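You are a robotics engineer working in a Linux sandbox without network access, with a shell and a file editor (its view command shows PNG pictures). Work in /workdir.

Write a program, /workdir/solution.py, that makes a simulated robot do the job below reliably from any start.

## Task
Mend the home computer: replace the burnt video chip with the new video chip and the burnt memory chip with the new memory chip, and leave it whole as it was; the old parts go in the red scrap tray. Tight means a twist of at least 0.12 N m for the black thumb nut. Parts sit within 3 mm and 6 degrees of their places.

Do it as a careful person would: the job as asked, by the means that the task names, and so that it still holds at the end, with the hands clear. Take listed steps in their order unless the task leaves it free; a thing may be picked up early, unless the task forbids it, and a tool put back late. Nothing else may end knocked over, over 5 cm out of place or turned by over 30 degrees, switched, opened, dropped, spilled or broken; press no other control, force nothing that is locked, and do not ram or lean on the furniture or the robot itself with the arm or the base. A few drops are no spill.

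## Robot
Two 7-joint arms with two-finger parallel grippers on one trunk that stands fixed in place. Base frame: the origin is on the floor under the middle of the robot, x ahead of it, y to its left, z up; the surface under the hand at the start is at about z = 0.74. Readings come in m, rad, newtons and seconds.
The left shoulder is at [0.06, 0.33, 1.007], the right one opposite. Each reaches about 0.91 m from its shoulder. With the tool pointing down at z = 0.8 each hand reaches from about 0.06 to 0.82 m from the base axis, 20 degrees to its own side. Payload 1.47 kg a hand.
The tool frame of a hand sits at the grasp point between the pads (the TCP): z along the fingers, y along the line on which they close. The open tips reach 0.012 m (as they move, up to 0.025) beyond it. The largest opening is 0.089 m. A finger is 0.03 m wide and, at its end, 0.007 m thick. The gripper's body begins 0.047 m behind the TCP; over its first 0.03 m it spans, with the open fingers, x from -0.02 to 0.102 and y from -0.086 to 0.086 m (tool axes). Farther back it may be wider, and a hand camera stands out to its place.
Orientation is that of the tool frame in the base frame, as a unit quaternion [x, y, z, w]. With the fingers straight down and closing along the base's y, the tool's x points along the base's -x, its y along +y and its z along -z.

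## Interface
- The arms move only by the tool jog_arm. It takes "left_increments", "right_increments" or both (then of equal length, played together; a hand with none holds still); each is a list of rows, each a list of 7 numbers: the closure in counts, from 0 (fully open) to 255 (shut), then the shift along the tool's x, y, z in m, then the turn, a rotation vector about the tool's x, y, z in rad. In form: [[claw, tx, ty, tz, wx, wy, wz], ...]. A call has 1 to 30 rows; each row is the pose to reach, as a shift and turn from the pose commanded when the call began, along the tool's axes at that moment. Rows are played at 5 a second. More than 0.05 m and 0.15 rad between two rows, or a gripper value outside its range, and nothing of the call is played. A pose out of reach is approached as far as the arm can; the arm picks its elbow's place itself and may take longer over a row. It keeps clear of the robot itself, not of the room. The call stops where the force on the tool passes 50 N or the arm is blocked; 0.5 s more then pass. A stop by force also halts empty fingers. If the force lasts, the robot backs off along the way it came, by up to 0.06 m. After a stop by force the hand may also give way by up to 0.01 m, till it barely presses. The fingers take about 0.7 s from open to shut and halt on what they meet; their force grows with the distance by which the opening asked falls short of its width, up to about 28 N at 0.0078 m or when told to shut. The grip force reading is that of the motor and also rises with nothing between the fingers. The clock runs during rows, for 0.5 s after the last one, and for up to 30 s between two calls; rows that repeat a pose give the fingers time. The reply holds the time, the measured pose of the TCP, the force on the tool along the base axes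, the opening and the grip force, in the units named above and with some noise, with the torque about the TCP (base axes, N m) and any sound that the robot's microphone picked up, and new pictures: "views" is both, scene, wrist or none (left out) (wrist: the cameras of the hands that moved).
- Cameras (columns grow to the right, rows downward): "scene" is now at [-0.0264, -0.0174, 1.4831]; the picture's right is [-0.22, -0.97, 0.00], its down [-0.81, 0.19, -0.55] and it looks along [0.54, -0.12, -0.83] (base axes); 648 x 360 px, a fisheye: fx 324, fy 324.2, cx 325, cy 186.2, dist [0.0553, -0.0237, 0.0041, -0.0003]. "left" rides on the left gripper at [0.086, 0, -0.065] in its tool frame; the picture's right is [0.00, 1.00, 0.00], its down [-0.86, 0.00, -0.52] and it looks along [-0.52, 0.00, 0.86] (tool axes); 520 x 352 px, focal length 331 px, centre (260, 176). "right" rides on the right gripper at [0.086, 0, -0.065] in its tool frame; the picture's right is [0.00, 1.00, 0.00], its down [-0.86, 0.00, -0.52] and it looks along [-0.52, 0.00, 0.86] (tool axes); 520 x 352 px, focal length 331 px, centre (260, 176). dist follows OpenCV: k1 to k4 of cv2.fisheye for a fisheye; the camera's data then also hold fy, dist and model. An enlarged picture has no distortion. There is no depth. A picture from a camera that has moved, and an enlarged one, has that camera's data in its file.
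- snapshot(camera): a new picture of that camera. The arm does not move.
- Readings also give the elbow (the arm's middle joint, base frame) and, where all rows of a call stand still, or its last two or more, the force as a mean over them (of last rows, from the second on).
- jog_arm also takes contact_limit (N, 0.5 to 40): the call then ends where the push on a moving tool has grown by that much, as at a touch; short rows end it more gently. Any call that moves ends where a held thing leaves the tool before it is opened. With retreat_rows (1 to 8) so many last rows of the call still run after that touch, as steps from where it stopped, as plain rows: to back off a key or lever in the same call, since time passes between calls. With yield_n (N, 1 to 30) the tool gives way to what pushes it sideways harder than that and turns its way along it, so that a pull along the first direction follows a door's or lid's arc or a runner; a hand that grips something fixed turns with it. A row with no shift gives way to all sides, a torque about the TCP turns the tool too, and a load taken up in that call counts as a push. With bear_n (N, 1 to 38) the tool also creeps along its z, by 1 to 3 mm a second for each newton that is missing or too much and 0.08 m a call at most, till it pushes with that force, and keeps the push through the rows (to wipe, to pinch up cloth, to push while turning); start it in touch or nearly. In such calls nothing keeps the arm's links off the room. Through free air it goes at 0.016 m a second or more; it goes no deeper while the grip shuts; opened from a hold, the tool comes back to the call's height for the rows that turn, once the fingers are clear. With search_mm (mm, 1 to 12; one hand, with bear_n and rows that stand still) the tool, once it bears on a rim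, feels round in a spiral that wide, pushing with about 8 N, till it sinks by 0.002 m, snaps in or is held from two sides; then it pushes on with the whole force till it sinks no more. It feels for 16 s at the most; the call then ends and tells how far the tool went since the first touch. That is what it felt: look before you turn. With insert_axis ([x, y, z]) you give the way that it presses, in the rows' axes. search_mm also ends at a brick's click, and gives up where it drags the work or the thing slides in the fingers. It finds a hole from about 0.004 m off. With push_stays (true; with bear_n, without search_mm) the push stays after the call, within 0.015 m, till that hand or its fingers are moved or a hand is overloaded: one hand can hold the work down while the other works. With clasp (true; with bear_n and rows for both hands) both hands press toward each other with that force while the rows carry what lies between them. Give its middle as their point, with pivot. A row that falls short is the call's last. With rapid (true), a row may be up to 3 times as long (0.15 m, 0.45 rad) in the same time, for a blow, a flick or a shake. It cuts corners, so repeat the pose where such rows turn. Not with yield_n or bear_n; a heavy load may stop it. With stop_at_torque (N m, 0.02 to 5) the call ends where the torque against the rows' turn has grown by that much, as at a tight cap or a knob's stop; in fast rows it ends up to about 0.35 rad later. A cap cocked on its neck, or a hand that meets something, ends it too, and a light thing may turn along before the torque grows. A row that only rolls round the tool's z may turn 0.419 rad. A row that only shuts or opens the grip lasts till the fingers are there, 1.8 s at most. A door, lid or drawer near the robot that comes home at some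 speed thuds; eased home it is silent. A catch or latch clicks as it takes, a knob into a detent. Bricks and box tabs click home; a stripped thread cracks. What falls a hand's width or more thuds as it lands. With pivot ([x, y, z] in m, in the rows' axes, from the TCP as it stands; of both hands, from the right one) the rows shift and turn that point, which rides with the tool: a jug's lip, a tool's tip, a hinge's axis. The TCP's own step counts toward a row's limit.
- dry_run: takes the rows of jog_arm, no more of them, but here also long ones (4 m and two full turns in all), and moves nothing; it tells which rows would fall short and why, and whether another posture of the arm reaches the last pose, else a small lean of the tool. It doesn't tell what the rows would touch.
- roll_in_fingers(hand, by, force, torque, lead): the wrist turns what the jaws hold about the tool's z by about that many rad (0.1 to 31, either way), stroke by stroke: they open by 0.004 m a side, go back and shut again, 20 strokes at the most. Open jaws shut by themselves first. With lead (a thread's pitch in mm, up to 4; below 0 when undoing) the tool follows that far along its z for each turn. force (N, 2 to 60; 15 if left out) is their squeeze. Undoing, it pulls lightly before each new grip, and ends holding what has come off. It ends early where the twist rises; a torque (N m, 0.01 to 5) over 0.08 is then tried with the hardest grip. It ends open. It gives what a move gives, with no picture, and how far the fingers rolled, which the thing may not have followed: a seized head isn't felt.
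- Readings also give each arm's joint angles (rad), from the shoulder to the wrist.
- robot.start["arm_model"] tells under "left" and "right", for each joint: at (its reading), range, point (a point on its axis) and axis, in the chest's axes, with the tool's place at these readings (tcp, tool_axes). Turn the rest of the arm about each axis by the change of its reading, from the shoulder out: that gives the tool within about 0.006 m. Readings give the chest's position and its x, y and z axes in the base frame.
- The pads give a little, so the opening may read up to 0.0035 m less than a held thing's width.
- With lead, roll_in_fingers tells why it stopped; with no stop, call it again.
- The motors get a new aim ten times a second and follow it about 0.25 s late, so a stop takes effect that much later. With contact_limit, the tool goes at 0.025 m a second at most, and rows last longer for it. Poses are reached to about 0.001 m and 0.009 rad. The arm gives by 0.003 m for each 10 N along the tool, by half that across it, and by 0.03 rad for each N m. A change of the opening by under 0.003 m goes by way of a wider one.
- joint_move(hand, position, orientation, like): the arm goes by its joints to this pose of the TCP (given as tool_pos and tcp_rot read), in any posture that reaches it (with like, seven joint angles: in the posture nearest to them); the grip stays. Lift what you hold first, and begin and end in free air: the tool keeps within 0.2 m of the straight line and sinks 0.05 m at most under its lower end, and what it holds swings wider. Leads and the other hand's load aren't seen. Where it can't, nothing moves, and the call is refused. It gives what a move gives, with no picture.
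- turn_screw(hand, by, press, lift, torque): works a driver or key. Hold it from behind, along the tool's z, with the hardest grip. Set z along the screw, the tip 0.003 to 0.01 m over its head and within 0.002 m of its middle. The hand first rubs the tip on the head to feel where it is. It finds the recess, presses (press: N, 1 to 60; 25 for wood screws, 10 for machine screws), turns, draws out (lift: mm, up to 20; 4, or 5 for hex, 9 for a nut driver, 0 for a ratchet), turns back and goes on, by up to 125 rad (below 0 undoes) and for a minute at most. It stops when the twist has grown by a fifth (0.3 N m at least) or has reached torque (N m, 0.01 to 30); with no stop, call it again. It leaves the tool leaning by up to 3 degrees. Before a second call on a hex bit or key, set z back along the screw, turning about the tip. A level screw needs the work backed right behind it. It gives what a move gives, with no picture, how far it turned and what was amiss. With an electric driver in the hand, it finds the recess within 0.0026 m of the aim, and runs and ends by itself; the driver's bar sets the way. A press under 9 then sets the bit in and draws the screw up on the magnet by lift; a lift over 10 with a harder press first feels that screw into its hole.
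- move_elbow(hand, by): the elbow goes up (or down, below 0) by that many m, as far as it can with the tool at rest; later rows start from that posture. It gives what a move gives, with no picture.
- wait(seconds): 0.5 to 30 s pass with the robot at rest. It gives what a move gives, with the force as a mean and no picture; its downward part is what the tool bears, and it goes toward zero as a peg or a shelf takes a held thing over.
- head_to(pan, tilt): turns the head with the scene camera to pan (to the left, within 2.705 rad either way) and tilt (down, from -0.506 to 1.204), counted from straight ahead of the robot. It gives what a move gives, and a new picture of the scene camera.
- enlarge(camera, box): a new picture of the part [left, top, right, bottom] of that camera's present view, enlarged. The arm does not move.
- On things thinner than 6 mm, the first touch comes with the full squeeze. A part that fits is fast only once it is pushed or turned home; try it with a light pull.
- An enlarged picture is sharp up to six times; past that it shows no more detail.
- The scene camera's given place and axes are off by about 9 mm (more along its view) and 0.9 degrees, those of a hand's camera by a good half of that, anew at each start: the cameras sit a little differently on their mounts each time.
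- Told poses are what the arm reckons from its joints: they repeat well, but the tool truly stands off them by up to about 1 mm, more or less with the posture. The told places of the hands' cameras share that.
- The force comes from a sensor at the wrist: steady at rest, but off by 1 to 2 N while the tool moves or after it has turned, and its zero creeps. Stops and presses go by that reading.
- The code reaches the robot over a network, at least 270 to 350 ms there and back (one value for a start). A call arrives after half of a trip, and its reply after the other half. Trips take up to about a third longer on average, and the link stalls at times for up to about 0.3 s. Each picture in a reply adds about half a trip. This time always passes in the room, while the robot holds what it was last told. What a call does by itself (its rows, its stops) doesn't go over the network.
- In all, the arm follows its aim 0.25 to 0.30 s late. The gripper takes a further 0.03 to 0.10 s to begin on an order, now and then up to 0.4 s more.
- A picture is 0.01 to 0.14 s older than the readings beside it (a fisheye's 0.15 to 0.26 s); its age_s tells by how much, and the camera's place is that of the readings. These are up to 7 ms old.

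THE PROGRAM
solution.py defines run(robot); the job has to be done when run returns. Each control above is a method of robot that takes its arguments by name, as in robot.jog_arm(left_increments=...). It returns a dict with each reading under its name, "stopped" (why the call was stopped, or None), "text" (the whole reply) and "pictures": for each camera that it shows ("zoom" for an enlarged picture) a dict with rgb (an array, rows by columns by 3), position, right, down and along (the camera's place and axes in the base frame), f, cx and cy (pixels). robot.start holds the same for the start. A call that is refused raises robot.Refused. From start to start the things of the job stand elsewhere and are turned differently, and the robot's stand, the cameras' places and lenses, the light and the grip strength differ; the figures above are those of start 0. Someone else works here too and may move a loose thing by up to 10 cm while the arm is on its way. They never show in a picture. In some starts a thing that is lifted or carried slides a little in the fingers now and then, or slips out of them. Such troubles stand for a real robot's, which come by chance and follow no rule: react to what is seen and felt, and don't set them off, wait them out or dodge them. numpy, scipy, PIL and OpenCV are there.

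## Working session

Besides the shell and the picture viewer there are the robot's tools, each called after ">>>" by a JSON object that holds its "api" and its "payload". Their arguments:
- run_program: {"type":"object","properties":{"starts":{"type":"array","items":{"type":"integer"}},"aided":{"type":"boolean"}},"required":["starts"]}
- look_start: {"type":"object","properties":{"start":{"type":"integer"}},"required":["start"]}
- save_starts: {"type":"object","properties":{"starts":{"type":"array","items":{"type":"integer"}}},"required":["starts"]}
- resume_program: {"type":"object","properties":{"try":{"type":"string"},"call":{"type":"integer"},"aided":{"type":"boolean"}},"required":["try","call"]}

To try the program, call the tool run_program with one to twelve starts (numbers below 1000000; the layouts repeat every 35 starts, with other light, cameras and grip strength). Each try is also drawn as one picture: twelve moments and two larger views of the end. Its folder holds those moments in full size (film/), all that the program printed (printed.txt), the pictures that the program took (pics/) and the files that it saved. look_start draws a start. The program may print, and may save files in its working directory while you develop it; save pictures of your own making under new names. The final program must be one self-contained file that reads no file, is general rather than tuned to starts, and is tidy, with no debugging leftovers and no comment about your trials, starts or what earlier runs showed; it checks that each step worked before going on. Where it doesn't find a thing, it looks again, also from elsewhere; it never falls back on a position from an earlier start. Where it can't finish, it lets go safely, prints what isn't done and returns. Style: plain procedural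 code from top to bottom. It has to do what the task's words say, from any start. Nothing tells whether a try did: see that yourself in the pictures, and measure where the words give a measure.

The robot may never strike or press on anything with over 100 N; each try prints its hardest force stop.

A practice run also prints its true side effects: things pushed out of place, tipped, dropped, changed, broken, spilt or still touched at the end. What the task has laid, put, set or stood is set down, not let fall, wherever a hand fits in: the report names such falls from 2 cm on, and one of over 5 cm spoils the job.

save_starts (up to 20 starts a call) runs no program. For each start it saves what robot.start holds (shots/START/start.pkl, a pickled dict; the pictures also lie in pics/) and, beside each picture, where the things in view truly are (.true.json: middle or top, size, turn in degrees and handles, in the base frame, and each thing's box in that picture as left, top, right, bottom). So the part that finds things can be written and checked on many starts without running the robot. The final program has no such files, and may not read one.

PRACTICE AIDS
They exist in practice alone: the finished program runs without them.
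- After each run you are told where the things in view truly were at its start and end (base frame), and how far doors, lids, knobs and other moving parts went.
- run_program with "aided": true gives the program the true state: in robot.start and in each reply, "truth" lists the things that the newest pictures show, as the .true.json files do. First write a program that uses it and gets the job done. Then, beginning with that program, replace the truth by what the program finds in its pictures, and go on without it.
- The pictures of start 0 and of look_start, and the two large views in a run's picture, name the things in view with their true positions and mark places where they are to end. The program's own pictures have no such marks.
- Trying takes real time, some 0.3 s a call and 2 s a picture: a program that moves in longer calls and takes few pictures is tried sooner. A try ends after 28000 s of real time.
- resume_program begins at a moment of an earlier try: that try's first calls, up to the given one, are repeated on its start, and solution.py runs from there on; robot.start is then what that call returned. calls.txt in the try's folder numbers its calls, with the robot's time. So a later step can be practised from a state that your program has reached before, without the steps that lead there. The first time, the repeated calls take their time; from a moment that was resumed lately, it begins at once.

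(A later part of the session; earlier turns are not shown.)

```bash
cd /workdir && wc -l src/*.py && cat build.sh && cat src/a_models.py
```

```text
  277 src/a_models.py
  263 src/b_robot.py
  307 src/c_vision.py
  264 src/d_finding.py
  457 src/e_handling.py
 1568 total
#!/bin/bash
# build.sh [final | extra dev file]
cd /workdir
cat src/*.py > tmp/core.py
if [ "$1" = final ]; then cp tmp/core.py solution.py; else cat tmp/core.py dev_tail.py $1 > solution.py; fi
python3 -c "import ast;ast.parse(open('solution.py').read())" && wc -l solution.py
"""Mend the home computer: swap its burnt video and memory chips and close it again.

Poses are 4 x 4 matrices. A part's frame lies in the middle of its foot, with x along
its long side and z up. The computer's frame lies on the bench, under the middle of
its shield. Shapes are written in mm; everything else is in m, rad and N.
"""
import itertools

import cv2
import numpy as np
from scipy.spatial.transform import Rotation

MM = 0.001
DEG = np.pi / 180
UP = np.array([0.0, 0.0, 1.0])


# ---------------------------------------------------------------- geometry

def first(entry):
    return entry[0]


def frame(place=(0, 0, 0), turn=(0, 0, 0)):
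    """A pose from a position and a rotation vector."""
    pose = np.eye(4)
    pose[:3, :3] = cv2.Rodrigues(np.array(turn, float))[0]
    pose[:3, 3] = place
    return pose


def turn_of(pose):
    return Rotation.from_matrix(pose[:3, :3]).as_rotvec()


def between(pose, other):
    """The other pose, seen from pose."""
    return np.linalg.inv(pose) @ other


def placed(pose, points):
    return np.asarray(points) @ pose[:3, :3].T + pose[:3, 3]


def moved(pose, shift=(0, 0, 0), turn=(0, 0, 0)):
    """The pose shifted along, and turned in place about, the base axes."""
    result = frame(turn=turn) @ pose
    result[:3, 3] = pose[:3, 3] + shift
    return result


def at_height(pose, z):
    return moved(pose, UP * (z - pose[2, 3]))


def yaw_of(pose):
    return np.arctan2(pose[1, 0], pose[0, 0])


def tilt_of(pose):
    return np.arccos(np.clip(pose[2, 2], -1, 1))


def levelled(pose, limit=6 * DEG):
    """The pose set upright if it nearly is so."""
    return frame(pose[:3, 3], UP * yaw_of(pose)) if tilt_of(pose) < limit else pose


def apart(pose, other):
    """The level distance between two poses."""
    return np.linalg.norm(pose[:2, 3] - other[:2, 3])


def wrapped(angle):
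    return (angle + np.pi) % (2 * np.pi) - np.pi


def pointing(place, yaw, lean=(0, 0, 0)):
    """A tool pose with the fingers down and the camera toward yaw, then leaned over."""
    return frame(place, lean) @ frame(turn=UP * yaw) @ frame(turn=(np.pi, 0, 0))


def yaw_and_lean(pose):
    """The yaw and the lean from which pointing() makes this tool pose."""
    axis = np.array([pose[1, 2], -pose[0, 2], 0])
    lean = axis * np.arccos(np.clip(-pose[2, 2], -1, 1)) / (np.linalg.norm(axis) + 1e-12)
    return yaw_of(frame(turn=-lean) @ pose), lean


def leaned(place, yaw, roll, lean):
    """A tool pose rolled toward one finger, then leaned about the line on which they close."""
    return pointing(place, yaw) @ frame(turn=(roll, 0, 0)) @ frame(turn=(0, lean, 0))


def swung(pose, pivot, angle):
    """The pose turned about the upright line through pivot."""
    return frame(pivot, UP * angle) @ frame(-pivot) @ pose


def angle_between(pose, other):
    return np.arccos(np.clip(((pose[:3, :3] * other[:3, :3]).sum() - 1) / 2, -1, 1))


def close_to(pose, other, distance, angle):
    return np.linalg.norm((pose - other)[:3, 3]) < distance and angle_between(pose, other) < angle


def box(x0, x1, y0, y1, z0, z1):
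    return np.array(list(itertools.product((x0, x1), (y0, y1), {z0, z1}))) * MM


def disc(x, y, radius, z0, z1):
    angles = np.arange(24) * np.pi / 12
    return np.array([(x + radius * np.cos(a), y + radius * np.sin(a), z)
                     for a in angles for z in {z0, z1}]) * MM


def lattice(corners, spacing):
    """Points that fill the box round the corners."""
    sides = [np.linspace(low, high, int(np.ceil((high - low) / spacing)) + 1)
             for low, high in zip(corners.min(axis=0), corners.max(axis=0))]
    return np.stack(np.meshgrid(*sides), axis=-1).reshape(-1, 3)


# ---------------------------------------------------------------- the things of the job
# A shape is (corners of a convex solid, colour, tint). The tint is the mix of red, green
# and blue in which its outline stands out; without one the outline is not measured.
# Shapes are listed from the bottom up.

BACKGROUND, BLACK, WHITE, TIN = (110, 110, 110), (42, 42, 43), (205, 205, 200), (160, 160, 158)
YELLOW, SKY, LIME, PINK = (150, 128, 36), (72, 122, 162), (85, 150, 90), (190, 115, 140)
GREEN, BLUE, RED, BROWN = (30, 85, 50), (52, 82, 135), (122, 36, 32), (78, 54, 36)
LIGHT, DARK, ANY_TINT = (0.3, 0.5, 0.2), (-0.3, -0.5, -0.2), (0.0, 0.0, 0.0)
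REDDER, BLUER, UNBLUE = (1.0, -1.0, 0.0), (0.0, -1.0, 1.0), (0.0, 0.0, -1.0)
STUDS = {"far left nut": (-62, 48), "far right nut": (62, 48), "near nut": (62, -48)}
VIDEO_SOCKET, MEMORY_SOCKET = (-4, 36), (-6, -35)
OTHER_CHIPS = ((114, -38, 36, PINK), (114, -2, 36, LIME), (-4, 1, 51, WHITE))  # x, y, length, label
SHIELD_TOP, TRAY_FLOOR = 43, 4
TUMBLES = [(0, 0, 0), (0, 24, 0), (0, -24, 0)] + [(angle, 0, 0) for angle in (29, -29, 180, 90, -90)]
THINGS = {}


def shifted(shapes, x, y, z):
    return [(points + np.array([x, y, z]) * MM, colour, tint) for points, colour, tint in shapes]


def corners_of(shapes):
    return np.vstack([points for points, _, _ in shapes])


def span_of(shapes):
    return np.linalg.norm(np.ptp(corners_of(shapes), axis=0))


def middle_of(shapes, pose):
    return placed(pose, (corners_of(shapes).min(axis=0) + corners_of(shapes).max(axis=0)) / 2)


def chip_shapes(length, colour, burnt=False):
    half = length / 2
    shapes = [(box(0.5 - half, half - 0.5, -8, 8, 0, 5), None, None),
              (box(-half, half, -7, 7, 4, 9), BLACK, None),
              (box(-0.29 * length, 0.395 * length, -5.1, 5.1, 9, 9), colour, LIGHT),
              (disc(3.6 - half, 0, 2.95, 9, 9), WHITE, LIGHT)]
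    if burnt:
        for size, shade in ((7, BROWN), (5, (48, 41, 36))):
            blotch = disc(0, 0, size, 9, 9) * [length / 28, 1, 1]
            shapes.append((blotch + [0.08 * length * MM, 0, 0], shade, None))
    return shapes


def shield_shapes():
    shapes = [(box(-74, 74, -60, 60, 0, 31), None, None)]
    shapes += [(box(-52, 50, y - 16, y + 16, 31, 31), TIN, None) for y in (-28, 28)]
    for x, y in itertools.product(range(-44, 41, 7), (-28, 28)):
        shapes.append((box(x, x + 2.5, y - 10, y + 10, 31, 31), (80, 80, 78), DARK))
    shapes += [(disc(x, y, 3.5, 31, 31), (80, 80, 78), DARK) for x, y in STUDS.values()]
    return shapes + [(box(-20, 20, -2, 2, 31, 49), None, None)]


def nut_shapes():
    side, face, bore = (28, 28, 29), (40, 39, 42), (6, 6, 6)
    return [(disc(0, 0, 2.75, 0, 0), bore, DARK), (disc(0, 0, 6.4, 0, 0), face, ANY_TINT),
            (disc(0, 0, 6.4, 0, 5), side, ANY_TINT), (disc(0, 0, 10, 5, 5), face, ANY_TINT),
            (disc(0, 0, 10, 5, 16), side, ANY_TINT), (disc(0, 0, 10, 16, 16), face, ANY_TINT),
            (disc(0, 0, 2.75, 16, 16), bore, DARK)]


def sink_shapes():
    fins = [(box(-19, 19, y - 0.95, y + 0.95, 18, 18), (125, 48, 38), (1.0, -0.5, 0.0))
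            for y in range(-10, 11, 5)]
    skirts = [(box(-19, 19, y - 1.2, y + 1.2, 0, 4), (125, 48, 38), None) for y in (-9.8, 9.8)]
    return skirts + [(box(-19, 19, -11, 11, 4, 7), (125, 48, 38), None),
                     (box(-19, 19, -11, 11, 7, 18), (58, 20, 16), None)] + fins


def clock_shapes():
    return [(box(-38, 38, -10, 10, 0, 5), None, None),
            (box(-45, 45, -15, 15, 5, 6.6), BLUE, BLUER),
            (box(-37.5, -30.5, -10, 10, 6.6, 9.4), BLACK, UNBLUE),
            (box(-26.5, -19.5, -10, 10, 6.6, 9.4), BLACK, UNBLUE),
            (disc(30, 0, 6, 9.6, 9.6), (170, 170, 175), (1.0, 0.0, 0.0)),
            (box(-10, 14, -12, 12, 6.6, 15), BLACK, UNBLUE)]


def tray_shapes():
    rim = np.vstack([disc(x, y, 8, 22, 22) for x in (-53.8, 53.8) for y in (-36.3, 36.3)])
    return [(np.vstack([rim, rim * [1, 1, 0]]), RED, REDDER),
            (box(-57, 57, -39, 39, TRAY_FLOOR, TRAY_FLOOR), RED, None)]


def computer_shapes():
    return ([(box(-88, 158, -82, 82, 0, 18), (160, 170, 155), None),
             (box(-78, 148, -72, 72, 12, 12), GREEN, None),
             (box(112, 144, 26, 68, 12, 30), TIN, None)]
            + [shape for x, y, length, colour in OTHER_CHIPS
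               for shape in shifted(chip_shapes(length, colour), x, y, 13)]
            + [(disc(x, y, 4, 12, 55), (80, 85, 30), None) for x, y in STUDS.values()])


def shut_computer_shapes():
    nuts = [shape for x, y in STUDS.values() for shape in shifted(nut_shapes(), x, y, SHIELD_TOP)]
    return computer_shapes() + shifted(shield_shapes(), 0, 0, 12) + nuts


def add_thing(name, shapes):
    """Enter a thing; its pose is None till it is seen, and is sure once it is measured.

    tilts are the ways in which it may lie, rivals the things that it may be mistaken
    for, and enough is the quality of a fit at which it counts as recognised.
    """
    points = corners_of(shapes) / MM
    (x0, y0, _), (x1, y1, top) = points.min(axis=0), points.max(axis=0)
    THINGS[name] = {"shapes": shapes, "bounds": box(x0, x1, y0, y1, 0, top), "top": top * MM,
                    "radius": np.linalg.norm(points[:, :2], axis=1).max() * MM,
                    "tilts": (), "rivals": (), "enough": 0.63, "pose": None, "sure": False}


def add_part(name, shapes, hold, tips, seat, entry):
    """Enter a part of the computer.

    hold is the box that the fingers take, with their tips that many mm above the foot.
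    seat is its place in the computer; entry is how far above that it starts to go in.
    """
    add_thing(name, shapes)
    THINGS[name].update(hold=box(*hold), tips=tips * MM, seat=frame(np.array(seat) * MM),
                        entry=entry * MM, seated=False)


def list_things():
    THINGS.clear()
    add_thing("computer", computer_shapes())
    add_thing("scrap tray", tray_shapes())
    add_thing("chip pad", [(box(-35.5, 35.5, -37.5, 37.5, 0, 8), PINK, REDDER)])
    for name, stud in STUDS.items():
        add_part(name, nut_shapes(), (-10, 10, -10, 10, 0, 16), 3, (*stud, SHIELD_TOP), 11.6)
        THINGS[name].update(tilts=[(angle, 0, 0) for angle in (0, 180, 90, 56)], enough=0.55)
    add_part("shield", shield_shapes(), (-20, 20, -2, 2, 31, 49), 34.5, (0, 0, 12), 13)
    add_part("heat sink", sink_shapes(), (-19, 19, -11, 11, 0, 18), 7, (*VIDEO_SOCKET, 18), 4.8)
    add_part("clock board", clock_shapes(), (-10, 14, -12, 12, 6.6, 15), 8, (*MEMORY_SOCKET, 21), 4.8)
    THINGS["shield"]["tilts"] = [(0, 0, 0), (15, 0, 0), (-15, 0, 0), (0, 15, 0), (0, -15, 0)]
    THINGS["heat sink"]["tilts"] = TUMBLES + [(0, 90, 0)]
    THINGS["clock board"]["tilts"] = TUMBLES
    for kind, length, colour, socket in (("video", 51, YELLOW, VIDEO_SOCKET),
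                                         ("memory", 36, SKY, MEMORY_SOCKET)):
        for state in ("burnt", "new"):
            add_part(f"{state} {kind} chip", chip_shapes(length, colour, state == "burnt"),
                     (-length / 2, length / 2, -8, 8, 0, 9), 5.2, (*socket, 13), 4.5)
            rivals = [chip_shapes(length, other) for other in (WHITE, LIME, PINK)]
            rivals.append(chip_shapes(length, colour, state != "burnt"))
            THINGS[f"{state} {kind} chip"].update(tilts=TUMBLES, rivals=rivals)


def seat_of(name):
    return THINGS["computer"]["pose"] @ THINGS[name]["seat"]
```

```bash
cd /workdir && cat src/b_robot.py src/c_vision.py
```

```text
# ---------------------------------------------------------------- the robot and the room round it

SIDE = {"left": 1, "right": -1}
BENCH_Z = 0.74
ARM_LENGTH, WRIST_BACK, WRIST_ASIDE, WRIST_RANGE = 0.645, 0.247, 0.076, 2.8
REST_POSTURE = (0.1, 0.5, -0.6, 1.6, 0.3, 1.1, -2.2)  # elbow up and a little out
FULL_OPENING, FINGER_HALF_WIDTH = 0.0889, 0.015
CAMERA_MOUNT, PALM = (0.086, 0, -0.065), box(-25, 115, -65, 65, -47, -47)
WORK_DEPTH, WORK_RADIUS, TRUNK_CLEARANCE = 0.26, 0.45, 0.3
MAP_MIDDLE, MAP_REACH, MAP_CELL = np.array([0.6, 0, BENCH_Z]), 0.7, 2 * MM

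READING = {}   # the newest readings
SOUNDS = []    # what the microphone has picked up
SHOULDER = {}  # per hand
AIM = {}       # per hand: the commanded pose
OPENING = {}   # per hand: the commanded opening
BIAS = {}      # per camera or hand: the shift that makes their told places agree
HELD = {}      # hand, name, width and grip (the pose in the tool frame) of the part being carried
PLAIN = {}     # "bench": a map of where the bench is bare


class Setback(Exception):
    """A step went wrong, but may be tried again."""


def note(reply):
    READING.update(reply)
    SOUNDS.extend(line for line in reply["text"].splitlines() if line.startswith("heard"))
    return reply


def tool_of(hand):
    """The measured pose of the tool."""
    turn = Rotation.from_quat(READING[hand + "_tcp_rot"]).as_rotvec()
    return frame(READING[hand + "_tool_pos"] + BIAS[hand], turn)


def wrist_of(hand):
    """The angle of the last joint, counted so that it grows with the tool's yaw."""
    return SIDE[hand] * READING[hand + "_joint angles"][6]


def usual_yaw(hand):
    """The yaw that has the hand's camera on its inner side."""
    return -SIDE[hand] * np.pi / 2


def bearing(hand, pose):
    return np.arctan2(pose[1, 3] - SHOULDER[hand][1], pose[0, 3] - SHOULDER[hand][0])


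def tip_reach(opening):
    """How far the fingertips stand out beyond the TCP."""
    return np.sqrt(0.055 ** 2 - (opening / 2 - 0.009) ** 2) - 0.030


def finger_blocks(opening):
    tip, half = tip_reach(opening) / MM, opening / 2 / MM
    return [box(-wide, wide, side * half, side * (half + thick), -47, tip - back)
            for side in (-1, 1) for wide, thick, back in ((15, 7, 0), (15, 13, 17), (16, 22, 42))]


def hand_points(opening):
    blocks = finger_blocks(opening) + [box(-20, 102, -86, 86, -55, -47), box(-45, 115, -50, 50, -85, -77)]
    return np.vstack([lattice(block, 8 * MM) for block in blocks])


def spare_reach(hand, pose):
    """How much farther the arm could stretch with the tool in this pose."""
    way = pose[:3, 3] - WRIST_BACK * pose[:3, 2] - SHOULDER[hand]
    along = way @ pose[:3, 2]
    return ARM_LENGTH - np.hypot(np.sqrt(way @ way - along ** 2) - WRIST_ASIDE, along)


def in_reach(hand, pose):
    """The pose, leaned about the fingertips by as little as the arm needs to get there."""
    tips = placed(pose, UP * tip_reach(0))
    axis = np.array([np.sin(bearing(hand, pose)), -np.cos(bearing(hand, pose)), 0])
    step = frame(tips, axis * 0.5 * DEG) @ frame(-tips)
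    while spare_reach(hand, pose) < 0 and pose[2, 2] < -0.4:
        pose = step @ pose
    return pose


def in_work_space(points):
    """Whether the points stay in front of the instruction sheet, which leans behind the computer."""
    offsets = np.atleast_2d(points) - THINGS["computer"]["pose"][:3, 3]
    return (offsets[:, 0] - 0.7 * offsets[:, 2] < WORK_DEPTH).all()


def strain(hand, pose):
    """How awkward a pose is for the arm; infinite where it should not go."""
    (yaw, lean), way = yaw_and_lean(pose), bearing(hand, pose)
    twist, spare = abs(wrapped(yaw - way - 0.15 * SIDE[hand])), spare_reach(hand, pose)
    inward = max(-pose[:2, 2] @ (np.cos(way), np.sin(way)), 0)
    cramped = max(spare - 0.3, TRUNK_CLEARANCE - placed(pose, -UP * WRIST_BACK)[0], 0)
    if twist > 2.7 or inward > 0.5 or cramped > 0.1 or spare < 0 or not in_work_space(placed(pose, PALM)):
        return np.inf
    return np.linalg.norm(lean) + inward + 8 * cramped + 0.05 * twist ** 2 + 0.1 * at_rest(hand)


def rest_pose(hand):
    return pointing((0.56, 0.58 * SIDE[hand], 0.97), usual_yaw(hand))


def at_rest(hand):
    return apart(AIM[hand], rest_pose(hand)) < 0.02


def hand_for(pose):
    """The hand that is best placed to work at this pose."""
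    if HELD:
        return HELD["hand"]
    return max(SIDE, key=lambda hand: min(spare_reach(hand, pointing(pose[:3, 3], 0)), 0.02)
               - 0.03 * at_rest(hand) + 0.01 * SIDE[hand] * pose[1, 3])


def cells(points):
    """The columns and rows of the maps at which these points lie."""
    last = 2 * round(MAP_REACH / MAP_CELL)
    return np.clip(np.round((points[:, :2] - MAP_MIDDLE[:2]) / MAP_CELL) + last // 2, 0, last).astype(np.int32)


def height_map(margin, without=None):
    """How high the known things stand over the bench, each grown sideways by margin."""
    heights = np.full((2 * round(MAP_REACH / MAP_CELL) + 1,) * 2, BENCH_Z, np.float32)
    for name, thing in THINGS.items():
        if thing["pose"] is not None and name not in (without, HELD.get("name")):
            layer = np.zeros_like(heights)
            for points, _, _ in thing["shapes"]:
                corners = placed(thing["pose"], points)
                cv2.fillConvexPoly(layer, cv2.convexHull(cells(corners)), corners[:, 2].max())
            heights = np.maximum(heights, layer)
    size = 2 * round(margin / MAP_CELL) + 1
    return cv2.dilate(heights, cv2.getStructuringElement(cv2.MORPH_ELLIPSE, (size, size)))


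def clearance(heights, pose, points):
    """How far the points, fixed to this pose, could sink before they touch anything."""
    points = placed(pose, points)
    columns, rows = cells(points).T
    return (points[:, 2] - heights[rows, columns]).min()


# ---------------------------------------------------------------- moving

def jog(robot, hand, rows, **options):
    """Play rows of (opening, shift, turn) and keep track of the commanded pose."""
    before = tool_of(hand)
    table = [[round(255 * max(1 - opening / FULL_OPENING, 0)), *map(float, shift), *map(float, turn)]
             for opening, shift, turn in rows]
    reply = note(robot.jog_arm(**{hand + "_increments": table}, **options))
    OPENING[hand], shift, turn = rows[-1]
    straight = np.linalg.norm(turn) < DEG and np.linalg.norm(shift) > 2 * MM
    if straight and "row's line" in reply["text"]:
        way = AIM[hand][:3, :3] @ shift / np.linalg.norm(shift)
        AIM[hand] = moved(AIM[hand], way * (way @ (tool_of(hand) - AIM[hand])[:3, 3]))
    elif reply["stopped"] or "out of reach" in reply["text"]:
        AIM[hand] = tool_of(hand)
    else:
        AIM[hand] = AIM[hand] @ frame(shift, turn)
        AIM[hand] = frame(AIM[hand][:3, 3], turn_of(AIM[hand]))
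    if HELD.get("hand") == hand:
        check_hold(robot, reply, before)
    return reply


def check_hold(robot, reply, before):
    """Notice a part that has slipped out since the tool was at before, and keep in mind where."""
    hand, name = HELD["hand"], HELD["name"]
    if "left the tool" in reply["text"]:
        note(robot.wait(seconds=1.0))
    if READING[hand + "_opening"] < 0.35 * HELD["width"]:
        last = moved(before, (tool_of(hand) - before)[:3, 3] / 2) @ HELD["grip"]
        fall = clearance(height_map(0), last, np.zeros((1, 3)))
        THINGS[name].update(pose=frame(last[:3, 3] - UP * fall, UP * yaw_of(last)), sure=False, seated=False)
        HELD.clear()
        set_opening(robot, hand, READING[hand + "_opening"] + 5 * MM)
        raise Setback(f"the {name} slipped out of the fingers")


def set_opening(robot, hand, opening):
    jog(robot, hand, [(opening, (0, 0, 0), (0, 0, 0))])


def path(hand, goal, stride):
    """Poses on the straight way to goal, turning the way that the last joint allows."""
    start = AIM[hand]
    (yaw, lean), (goal_yaw, goal_lean) = yaw_and_lean(start), yaw_and_lean(goal)
    turn = wrapped(goal_yaw - yaw)
    wrist = wrist_of(hand) + turn - bearing(hand, goal) + bearing(hand, start)
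    turn += wrapped(wrist) - wrist
    shift, tip = goal[:3, 3] - start[:3, 3], goal_lean - lean
    count = int(max(np.linalg.norm(shift) / stride, (abs(turn) + np.linalg.norm(tip)) / 0.145)) + 1
    return [pointing(start[:3, 3] + share * shift, yaw + share * turn, lean + share * tip)
            for share in np.arange(1, count + 1) / count]


def glide(robot, hand, goal, opening=None, **options):
    """Move straight to goal. Tells whether a touch, asked for by contact_limit, ended it."""
    opening = OPENING[hand] if opening is None else opening
    for _ in range(5):
        steps = [between(AIM[hand], pose) for pose in path(hand, goal, 0.025 if HELD else 0.045)]
        reply = jog(robot, hand, [(opening, step[:3, 3], turn_of(step)) for step in steps[:20]], **options)
        if reply["stopped"] and "left the tool" not in reply["text"]:
            if options:
                return True
            raise Setback(f"the {hand} arm was stopped: {reply['stopped']}")
        if len(steps) <= 20 and not reply["stopped"] and close_to(tool_of(hand), goal, 0.01, 5 * DEG):
            return False
    raise Setback(f"the {hand} arm did not get to its goal")


def settle(robot, hand, goal):
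    """Take out what is left of the error after a move to goal."""
    tips = UP * tip_reach(0)
    for _ in range(3):
        now = tool_of(hand)
        if np.linalg.norm(placed(now, tips) - placed(goal, tips)) < 0.4 * MM and angle_between(now, goal) < 0.4 * DEG:
            break
        AIM[hand] = now
        glide(robot, hand, goal)
    AIM[hand] = goal


def travel(robot, hand, goal, opening=None):
    """Go up, across and down to goal, clear of all known things and of the other hand."""
    for side in SIDE if apart(goal, rest_pose(hand)) > 0.02 else ():
        if side != hand or (not HELD and abs(READING[hand + "_joint angles"][0] - REST_POSTURE[0]) > 2.0):
            rest(robot, side)
    points = hand_points(READING[hand + "_opening"])
    if opening is not None:
        points = np.vstack([points, hand_points(opening)])
    if HELD.get("hand") == hand:
        points = np.vstack([points, placed(HELD["grip"], lattice(THINGS[HELD["name"]]["bounds"], 8 * MM))])
    tallest_loose = THINGS["scrap tray" if THINGS["shield"]["seated"] else "shield"]["top"]
    heights = np.maximum(height_map(12 * MM), BENCH_Z + tallest_loose - 6 * MM)
    start, goal = AIM[hand], in_reach(hand, goal)
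    level = 12 * MM + max(pose[2, 3] - clearance(heights, pose, points)
                          for pose in [start] + path(hand, goal, 0.01))
    if level > start[2, 3] + 2 * MM:
        glide(robot, hand, in_reach(hand, at_height(start, level)))
    if level > goal[2, 3] + 2 * MM:
        glide(robot, hand, in_reach(hand, at_height(goal, level)), opening)
    glide(robot, hand, goal, opening)


def rest(robot, hand):
    """Take a hand out of the way, and its arm back into the posture that it works best in."""
    goal = rest_pose(hand)
    if not at_rest(hand):
        travel(robot, hand, goal)
    if abs(np.subtract(READING[hand + "_joint angles"], REST_POSTURE)).max() > 1.0:
        note(robot.joint_move(hand=hand, position=list(goal[:3, 3] - BIAS[hand]), like=list(REST_POSTURE),
                              orientation=list(Rotation.from_matrix(goal[:3, :3]).as_quat())))
        AIM[hand] = tool_of(hand)


def feel_down(robot, hand, depth, force):
    """Lower the tool by depth at the most; tells whether it met that force."""
    return glide(robot, hand, moved(AIM[hand], -UP * depth), contact_limit=force)




# ---------------------------------------------------------------- seeing

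LENS = {}        # per camera: its shift, its turn and its focal error
FIRST_VIEW = {}  # per hand: the picture of the start
LENS_DOUBT = (0.005, 0.005, 0.005, 0.01, 0.01, 0.01, 0.01)
# How far a pose may be off: along and about the thing's own axes.
FREE = (0.01, 0.01, 0.01, 0.3, 0.3, 0.1)
FLAT = (0.01, 0.01, 1e-5, 1e-5, 1e-5, 0.1)
GRIPPED = (0.0005, 0.0003, 0.003, 0.003, 0.03, 0.003)
SLID_DOWN = (1e-5, 0.0003, 0.003, 0.003, 0.003, 0.003)
TONE_MIX = np.array([[0.33, 0.34, 0.33], [0.9, -0.9, 0.0], [0.35, 0.35, -0.7]], np.float32).T
RIM_WEIGHT = 0.1
BEYOND_DOUBT = 0.83  # the quality of a fit that ends a search


def view_from(picture, camera):
    """A picture made ready for measuring; a hand's picture knows where its fingers are."""
    told = np.eye(4)
    told[:3] = np.column_stack([picture[key] for key in ("right", "down", "along", "position")])
    view = {"camera": camera, "told": moved(told, BIAS[camera]), "f": picture["f"],
            "centre": np.array([picture["cx"], picture["cy"]]) - 0.5,
            "rgb": cv2.GaussianBlur(picture["rgb"].astype(np.float32), (0, 0), 0.7),
            "clear": np.ones(picture["rgb"].shape[:2], np.uint8)}
    if camera in SIDE:
        view["tool"] = tool_of(camera)
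        view["told"][:3, 3] = placed(view["tool"], CAMERA_MOUNT)
        for block in finger_blocks(READING[camera + "_opening"]):
            hull = cv2.convexHull(project(view, placed(view["tool"], block)).astype(np.int32))
            cv2.fillConvexPoly(view["clear"], hull, 0)
    return view


def eye_of(view, lens=None):
    """The camera's pose, corrected by lens: its shift, its turn and its focal error."""
    lens = LENS[view["camera"]] if lens is None else lens
    return view["told"] @ frame(lens[:3], lens[3:6])


def project(view, points, lens=None):
    lens = LENS[view["camera"]] if lens is None else lens
    eye = eye_of(view, lens)
    local = (points - eye[:3, 3]) @ eye[:3, :3]
    depth = np.maximum(local[..., 2:], 0.005)
    return view["centre"] + view["f"] * (1 + lens[6]) * local[..., :2] / depth


def sample(image, pixels, smooth=True):
    """The image's values at an array (rows by columns by 2) of pixels; 0 outside it."""
    return cv2.remap(image, pixels.astype(np.float32), None,
                     cv2.INTER_LINEAR if smooth else cv2.INTER_NEAREST)


def pixels_per_metre(view, pose):
    return view["f"] / np.linalg.norm(pose[:3, 3] - view["told"][:3, 3])


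def far_to_near(view, shapes, pose):
    """The shapes in the order in which they cover one another.

    Seen from the side or from below, a thing is known by the outline of its solid bodies.
    """
    eye = between(pose, eye_of(view))[:3, 3] - UP * shapes[-1][0][:, 2].max()
    if eye[2] < 0.3 * np.linalg.norm(eye):
        shapes = [(points, colour, ANY_TINT if np.ptp(points[:, 2]) else tint)
                  for points, colour, tint in shapes if colour]
    return shapes if eye[2] > 0 else shapes[::-1]


def paint(outlines, size):
    """An image holding, per pixel, the number (from 1) of the topmost outline."""
    image = np.zeros(size, np.uint8)
    for number, corners in enumerate(outlines, 1):
        hull = cv2.convexHull(np.round(np.clip(corners, -9000, 9000) * 16).astype(np.int32))
        cv2.fillConvexPoly(image, hull, number, shift=4)
    return image


def tones(rgb):
    """Brightness and two colour differences, on a scale on which light and shade only add."""
    return np.log(np.asarray(rgb, np.float32) + 25) @ TONE_MIX


def from_above(view, middle, reach, cell):
    """The picture redrawn as a map of the level plane through middle, and where it is valid."""
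    steps = np.arange(-round(reach / cell), round(reach / cell) + 1) * cell
    x, y = np.meshgrid(steps, steps)
    pixels = project(view, np.dstack([x, y, 0 * x]) + middle)
    blur = max(0.4 * cell * pixels_per_metre(view, frame(middle)), 0.3)
    ground = sample(cv2.GaussianBlur(view["rgb"], (0, 0), blur), pixels)
    inner = cv2.erode(view["clear"], np.ones((3, 3)), borderValue=0)
    valid = sample(inner, pixels, smooth=False) > 0
    ground[~valid] = np.median(ground[valid], axis=0) if valid.any() else BACKGROUND
    return tones(ground), valid


def template(view, shapes, pose, middle, cell):
    """How the thing would look on the map round middle, and how much each tone there counts.

    Of the rim round the thing only the brightness counts, for it may lie on any colour.
    """
    shapes = far_to_near(view, shapes, pose)
    eye = eye_of(view)[:3, 3]
    outlines = []
    for points, _, _ in shapes:
        rays = placed(pose, points) - eye
        ground = eye[:2] + rays[:, :2] * (middle[2] - eye[2]) / rays[:, 2:]
        outlines.append((ground - middle[:2]) / cell)
    half = np.minimum(np.abs(np.vstack(outlines)).max(axis=0).astype(int) + 3, 150)
    size = 2 * half + 1
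    numbers = paint([3 * (corners + half) + 1 for corners in outlines], 3 * size[::-1])
    colours = np.array([(*(colour or BACKGROUND), colour is not None)
                        for colour in [None] + [shape[1] for shape in shapes]], np.float32)
    image = cv2.resize(colours[numbers], tuple(size), interpolation=cv2.INTER_AREA)
    cover = image[..., 3] ** 2
    rim = RIM_WEIGHT * cv2.dilate(cover, np.ones((5, 5)))
    return tones(cv2.GaussianBlur(image[..., :3], (0, 0), 0.6)), np.dstack([np.maximum(cover, rim), cover, cover])


def correlation(ground, image, weights):
    """How well a weighted template agrees with every place of a map, from -1 to 1."""
    area = weights[..., 0].sum()
    image[..., 0] -= (weights * image)[..., 0].sum() / area
    fit = sum(cv2.filter2D(ground[..., c], -1, (weights * image)[..., c]) for c in range(3))
    energy = (cv2.filter2D(ground[..., 0] ** 2, -1, weights[..., 0])
              - cv2.filter2D(ground[..., 0], -1, weights[..., 0]) ** 2 / area
              + cv2.filter2D((ground[..., 1:] ** 2).sum(axis=2), -1, weights[..., 1]))
    return 2 * fit / (energy + (weights * image ** 2).sum())


def match(view, shapes, pose, reach, turns, fineness=1, count=1):
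    """The best level shifts (within reach) and turns of pose, as (score, pose), best first."""
    span, middle = span_of(shapes), middle_of(shapes, pose)
    cell = min(span / 24, 2 * MM) / fineness
    ground, _ = from_above(view, middle, reach + 0.7 * span, cell)
    poses = [swung(pose, middle, turn) for turn in turns]
    scores = np.array([correlation(ground, *template(view, shapes, p, middle, cell)) for p in poses])
    steps = (np.arange(len(ground)) - len(ground) // 2) * cell
    x, y = np.meshgrid(steps, steps)
    best = np.where(np.maximum(abs(x), abs(y)) <= reach, scores.max(axis=0), -1)
    found = []
    while len(found) < count and best.max() > -1:
        row, column = np.unravel_index(best.argmax(), best.shape)
        shift = (x[row, column], y[row, column], 0)
        found.append((best[row, column], moved(poses[scores[:, row, column].argmax()], shift)))
        best[np.hypot(x - shift[0], y - shift[1]) < 0.4 * span] = -1
    return found


def spot(view, shapes, pose, reach, sweep, count):
    """Match coarsely, then finely round each of the best places; sweep is the widest turn."""
    turns = np.arange(-sweep, min(sweep + DEG, np.pi - DEG), (15 if span_of(shapes) < 0.17 else 5) * DEG)
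    fine = np.unique(np.arange(-3, 4) * min(sweep, 2.5 * DEG))
    return [match(view, shapes, rough, 4 * MM, fine, 2)[0]
            for _, rough in match(view, shapes, pose, reach, turns, 1, count)]


def trace(view, shapes, pose, reach):
    """Look for the thing's visible edges within reach of where pose puts them.

    Gives points of the thing, their outward directions in the picture, the pixels at
    which an edge was found and how strong it was.
    """
    shapes = far_to_near(view, shapes, pose)
    outlines = [project(view, placed(pose, points)) for points, _, _ in shapes]
    numbers = paint(outlines, view["clear"].shape)
    rows = [np.zeros((1, 9))]
    for number, ((points, _, tint), corners) in enumerate(zip(shapes, outlines), 1):
        ring = cv2.convexHull(corners.astype(np.float32), returnPoints=False)[:, 0]
        if tint is None or len(ring) < 3:
            continue
        ring = np.append(ring, ring[0])
        sides = np.diff(corners[ring], axis=0)
        lengths = np.linalg.norm(sides, axis=1) + 1e-9
        ends = np.append(0, np.cumsum(lengths))
        along = np.arange(1.0, ends[-1], max(2.5, ends[-1] / 150))
        side = np.searchsorted(ends, along) - 1
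        spots = np.column_stack([np.interp(along, ends, points[ring, c]) for c in range(3)])
        outward = sides[side, ::-1] * [1, -1] / lengths[side, None]
        rows.append(np.column_stack([spots, outward, np.tile([*tint, number], (len(along), 1))]))
    rows = np.vstack(rows)
    pixels = project(view, placed(pose, rows[:, :3]))
    around = pixels[:, None] + rows[:, None, 3:5] * np.array([-2, 0, 2])[:, None]
    seen = ((sample(numbers, around, smooth=False).max(axis=1) <= rows[:, 8]) & (rows[:, 8] > 0)
            & sample(cv2.erode(view["clear"], np.ones((5, 5)), borderValue=0), around, False).all(axis=1))
    steps = np.arange(-1, 1.01, 0.05) * max(reach * pixels_per_metre(view, pose), 2.5)
    line = pixels[:, None] + rows[:, None, 3:5] * steps[:, None]
    line = np.clip(line, 1, np.array(numbers.shape[::-1]) - 2)
    nudge = 0.75 * rows[:, None, 3:5]
    drop = sample(view["rgb"], line - nudge) - sample(view["rgb"], line + nudge)
    drop = np.where(rows[:, 5:8].any(axis=1)[:, None], np.maximum((drop * rows[:, None, 5:8]).sum(axis=2), 0),
                    np.linalg.norm(drop @ TONE_MIX, axis=2))
    peak = (drop * (1 - 0.5 * (steps / steps[-1]) ** 2)).argmax(axis=1)
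    strength = drop[np.arange(len(drop)), peak]
    near = np.maximum(drop - 0.5 * strength[:, None], 0) * (abs(steps - steps[peak, None]) < 2.5)
    offset = (near @ steps) / (near.sum(axis=1) + 1e-9)
    edges = pixels + rows[:, 3:5] * offset[:, None]
    return {"view": view, "points": rows[seen, :3], "outward": rows[seen, 3:5],
            "edges": edges[seen], "strength": strength[seen]}


def misfit(marks, pose, lens=None):
    """How many pixels each traced edge lies off the thing at pose."""
    pixels = project(marks["view"], placed(pose, marks["points"]), lens)
    return ((pixels - marks["edges"]) * marks["outward"]).sum(axis=1)


def solve(traces, pose, prior, doubt, camera=None, slack=1.0):
    """The pose that fits the traced edges, given how far it may be from the prior.

    doubt holds that for the shifts along and turns about the thing's own axes. With a
    camera, its lens correction is fitted as well. slack is the pixel scale of outliers.
    """
    change = between(prior, pose)
    values, scale = np.append(change[:3, 3], turn_of(change)), np.array(doubt)
    if camera:
        values, scale = np.append(values, LENS[camera]), np.append(scale, LENS_DOUBT)

    def errors(v):
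        trial = prior @ frame(v[:3], v[3:6])
        return np.concatenate([misfit(marks, trial, v[6:] if camera else None) for marks in traces])

    trust = np.concatenate([np.clip((marks["strength"] - 2) / 10, 0, 1)
                            * min(1, 100 / (len(marks["strength"]) + 1)) for marks in traces])
    for _ in range(4):
        now = errors(values)
        slope = np.column_stack([errors(values + 1e-4 * step) - now for step in np.diag(scale)]) * 1e4
        weighted = slope.T * trust / (1 + (now / slack) ** 2)
        step = np.linalg.solve(weighted @ slope + np.eye(len(scale)), weighted @ now + values / scale)
        values = values - step * scale
    if camera:
        LENS[camera] = values[6:]
    return prior @ frame(values[:3], values[3:6])


def refine(views, shapes, prior, doubt, camera=None, reaches=(3, 2, 1.5, 1, 0.7)):
    """Draw a nearly right pose onto the edges in the views."""
    pose = prior
    for reach in reaches:
        traces = [trace(view, shapes, pose, reach * MM) for view in views]
        slack = max(0.6, 0.3 * reach * MM * pixels_per_metre(views[0], pose))
        pose = solve(traces, pose, prior, doubt, camera, slack)
    return pose


def support(view, shapes, pose):
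    """The share of the thing's edges that the picture bears out."""
    marks = trace(view, shapes, pose, 1.2 * MM)
    close = abs(misfit(marks, pose)) < max(1.0, 0.4 * MM * pixels_per_metre(view, pose))
    return (close & (marks["strength"] > 5)).sum() / max(len(close), 15)


def likeness(view, shapes, pose):
    """How well the thing's colours at pose agree with the picture, from -1 to 1.

    Brightness is taken relative to its neighbourhood, so that glare and shadows matter little.
    """
    middle = middle_of(shapes, pose)
    cell = max(span_of(shapes) / 150, 0.7 * MM)
    drawn, weights = template(view, shapes, pose, middle, cell)
    half = np.array(drawn.shape[:2]) // 2
    window = tuple(slice(half.max() - side, half.max() + side + 1) for side in half)
    shown, valid = (layer[window] for layer in from_above(view, middle, half.max() * cell, cell))
    weights = weights * valid[..., None]
    for image in (drawn, shown):
        level = cv2.blur(weights[..., 0] * image[..., 0], (31, 31))
        image[..., 0] -= level / (cv2.blur(weights[..., 0], (31, 31)) + 1e-6)
    power = (weights * drawn ** 2).sum() * (weights * shown ** 2).sum()
    return (weights * drawn * shown).sum() / np.sqrt(power + 1e-6)


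def quality(view, shapes, pose):
    """How surely the picture shows the thing at pose, from 0 to 1; glare may spoil its colours."""
    return np.cbrt(support(view, shapes, pose) ** 2 * max(likeness(view, shapes, pose), 0.4))


def sight(view, shapes, guesses, reach, sweep):
    """The thing's pose in one view, within reach of a guess and turned by sweep at the most.

    The guesses are tried for as long as nothing fits well. Slots and fins repeat and
    two ends may look alike, so those near misses of the best fit are tried too.
    """
    def judged(pose):
        pose = refine([view], shapes, pose, FREE)
        return quality(view, shapes, pose), pose

    score, best = judged(guesses[0])
    for guess in guesses:
        for _, pose in spot(view, shapes, guess, reach, sweep, 2) if score < BEYOND_DOUBT else ():
            score, best = max((score, best), judged(pose), key=first)
    misses = [frame(np.array(shift) * MM) for shift in ((-7, 0, 0), (7, 0, 0), (0, -5, 0), (0, 5, 0))]
    misses.append(frame(turn=UP * np.pi))
    while True:
        rival, pose = max((judged(best @ miss) for miss in misses[:4 + (sweep > 30 * DEG)]), key=first)
        if rival < score + 0.02:
            return best
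        score, best = rival, pose


def combine(views, shapes, poses, prior, doubt, camera=None):
    """One pose that fits several views, each of which has shown the thing at its own pose."""
    traces = [trace(view, shapes, pose, 1.5 * MM) for view, pose in zip(views, poses)]
    pose = solve(traces, prior, prior, doubt, camera, slack=20)
    return refine(views, shapes, pose, doubt, camera, (2, 1.5, 1, 0.7, 0.7))
```

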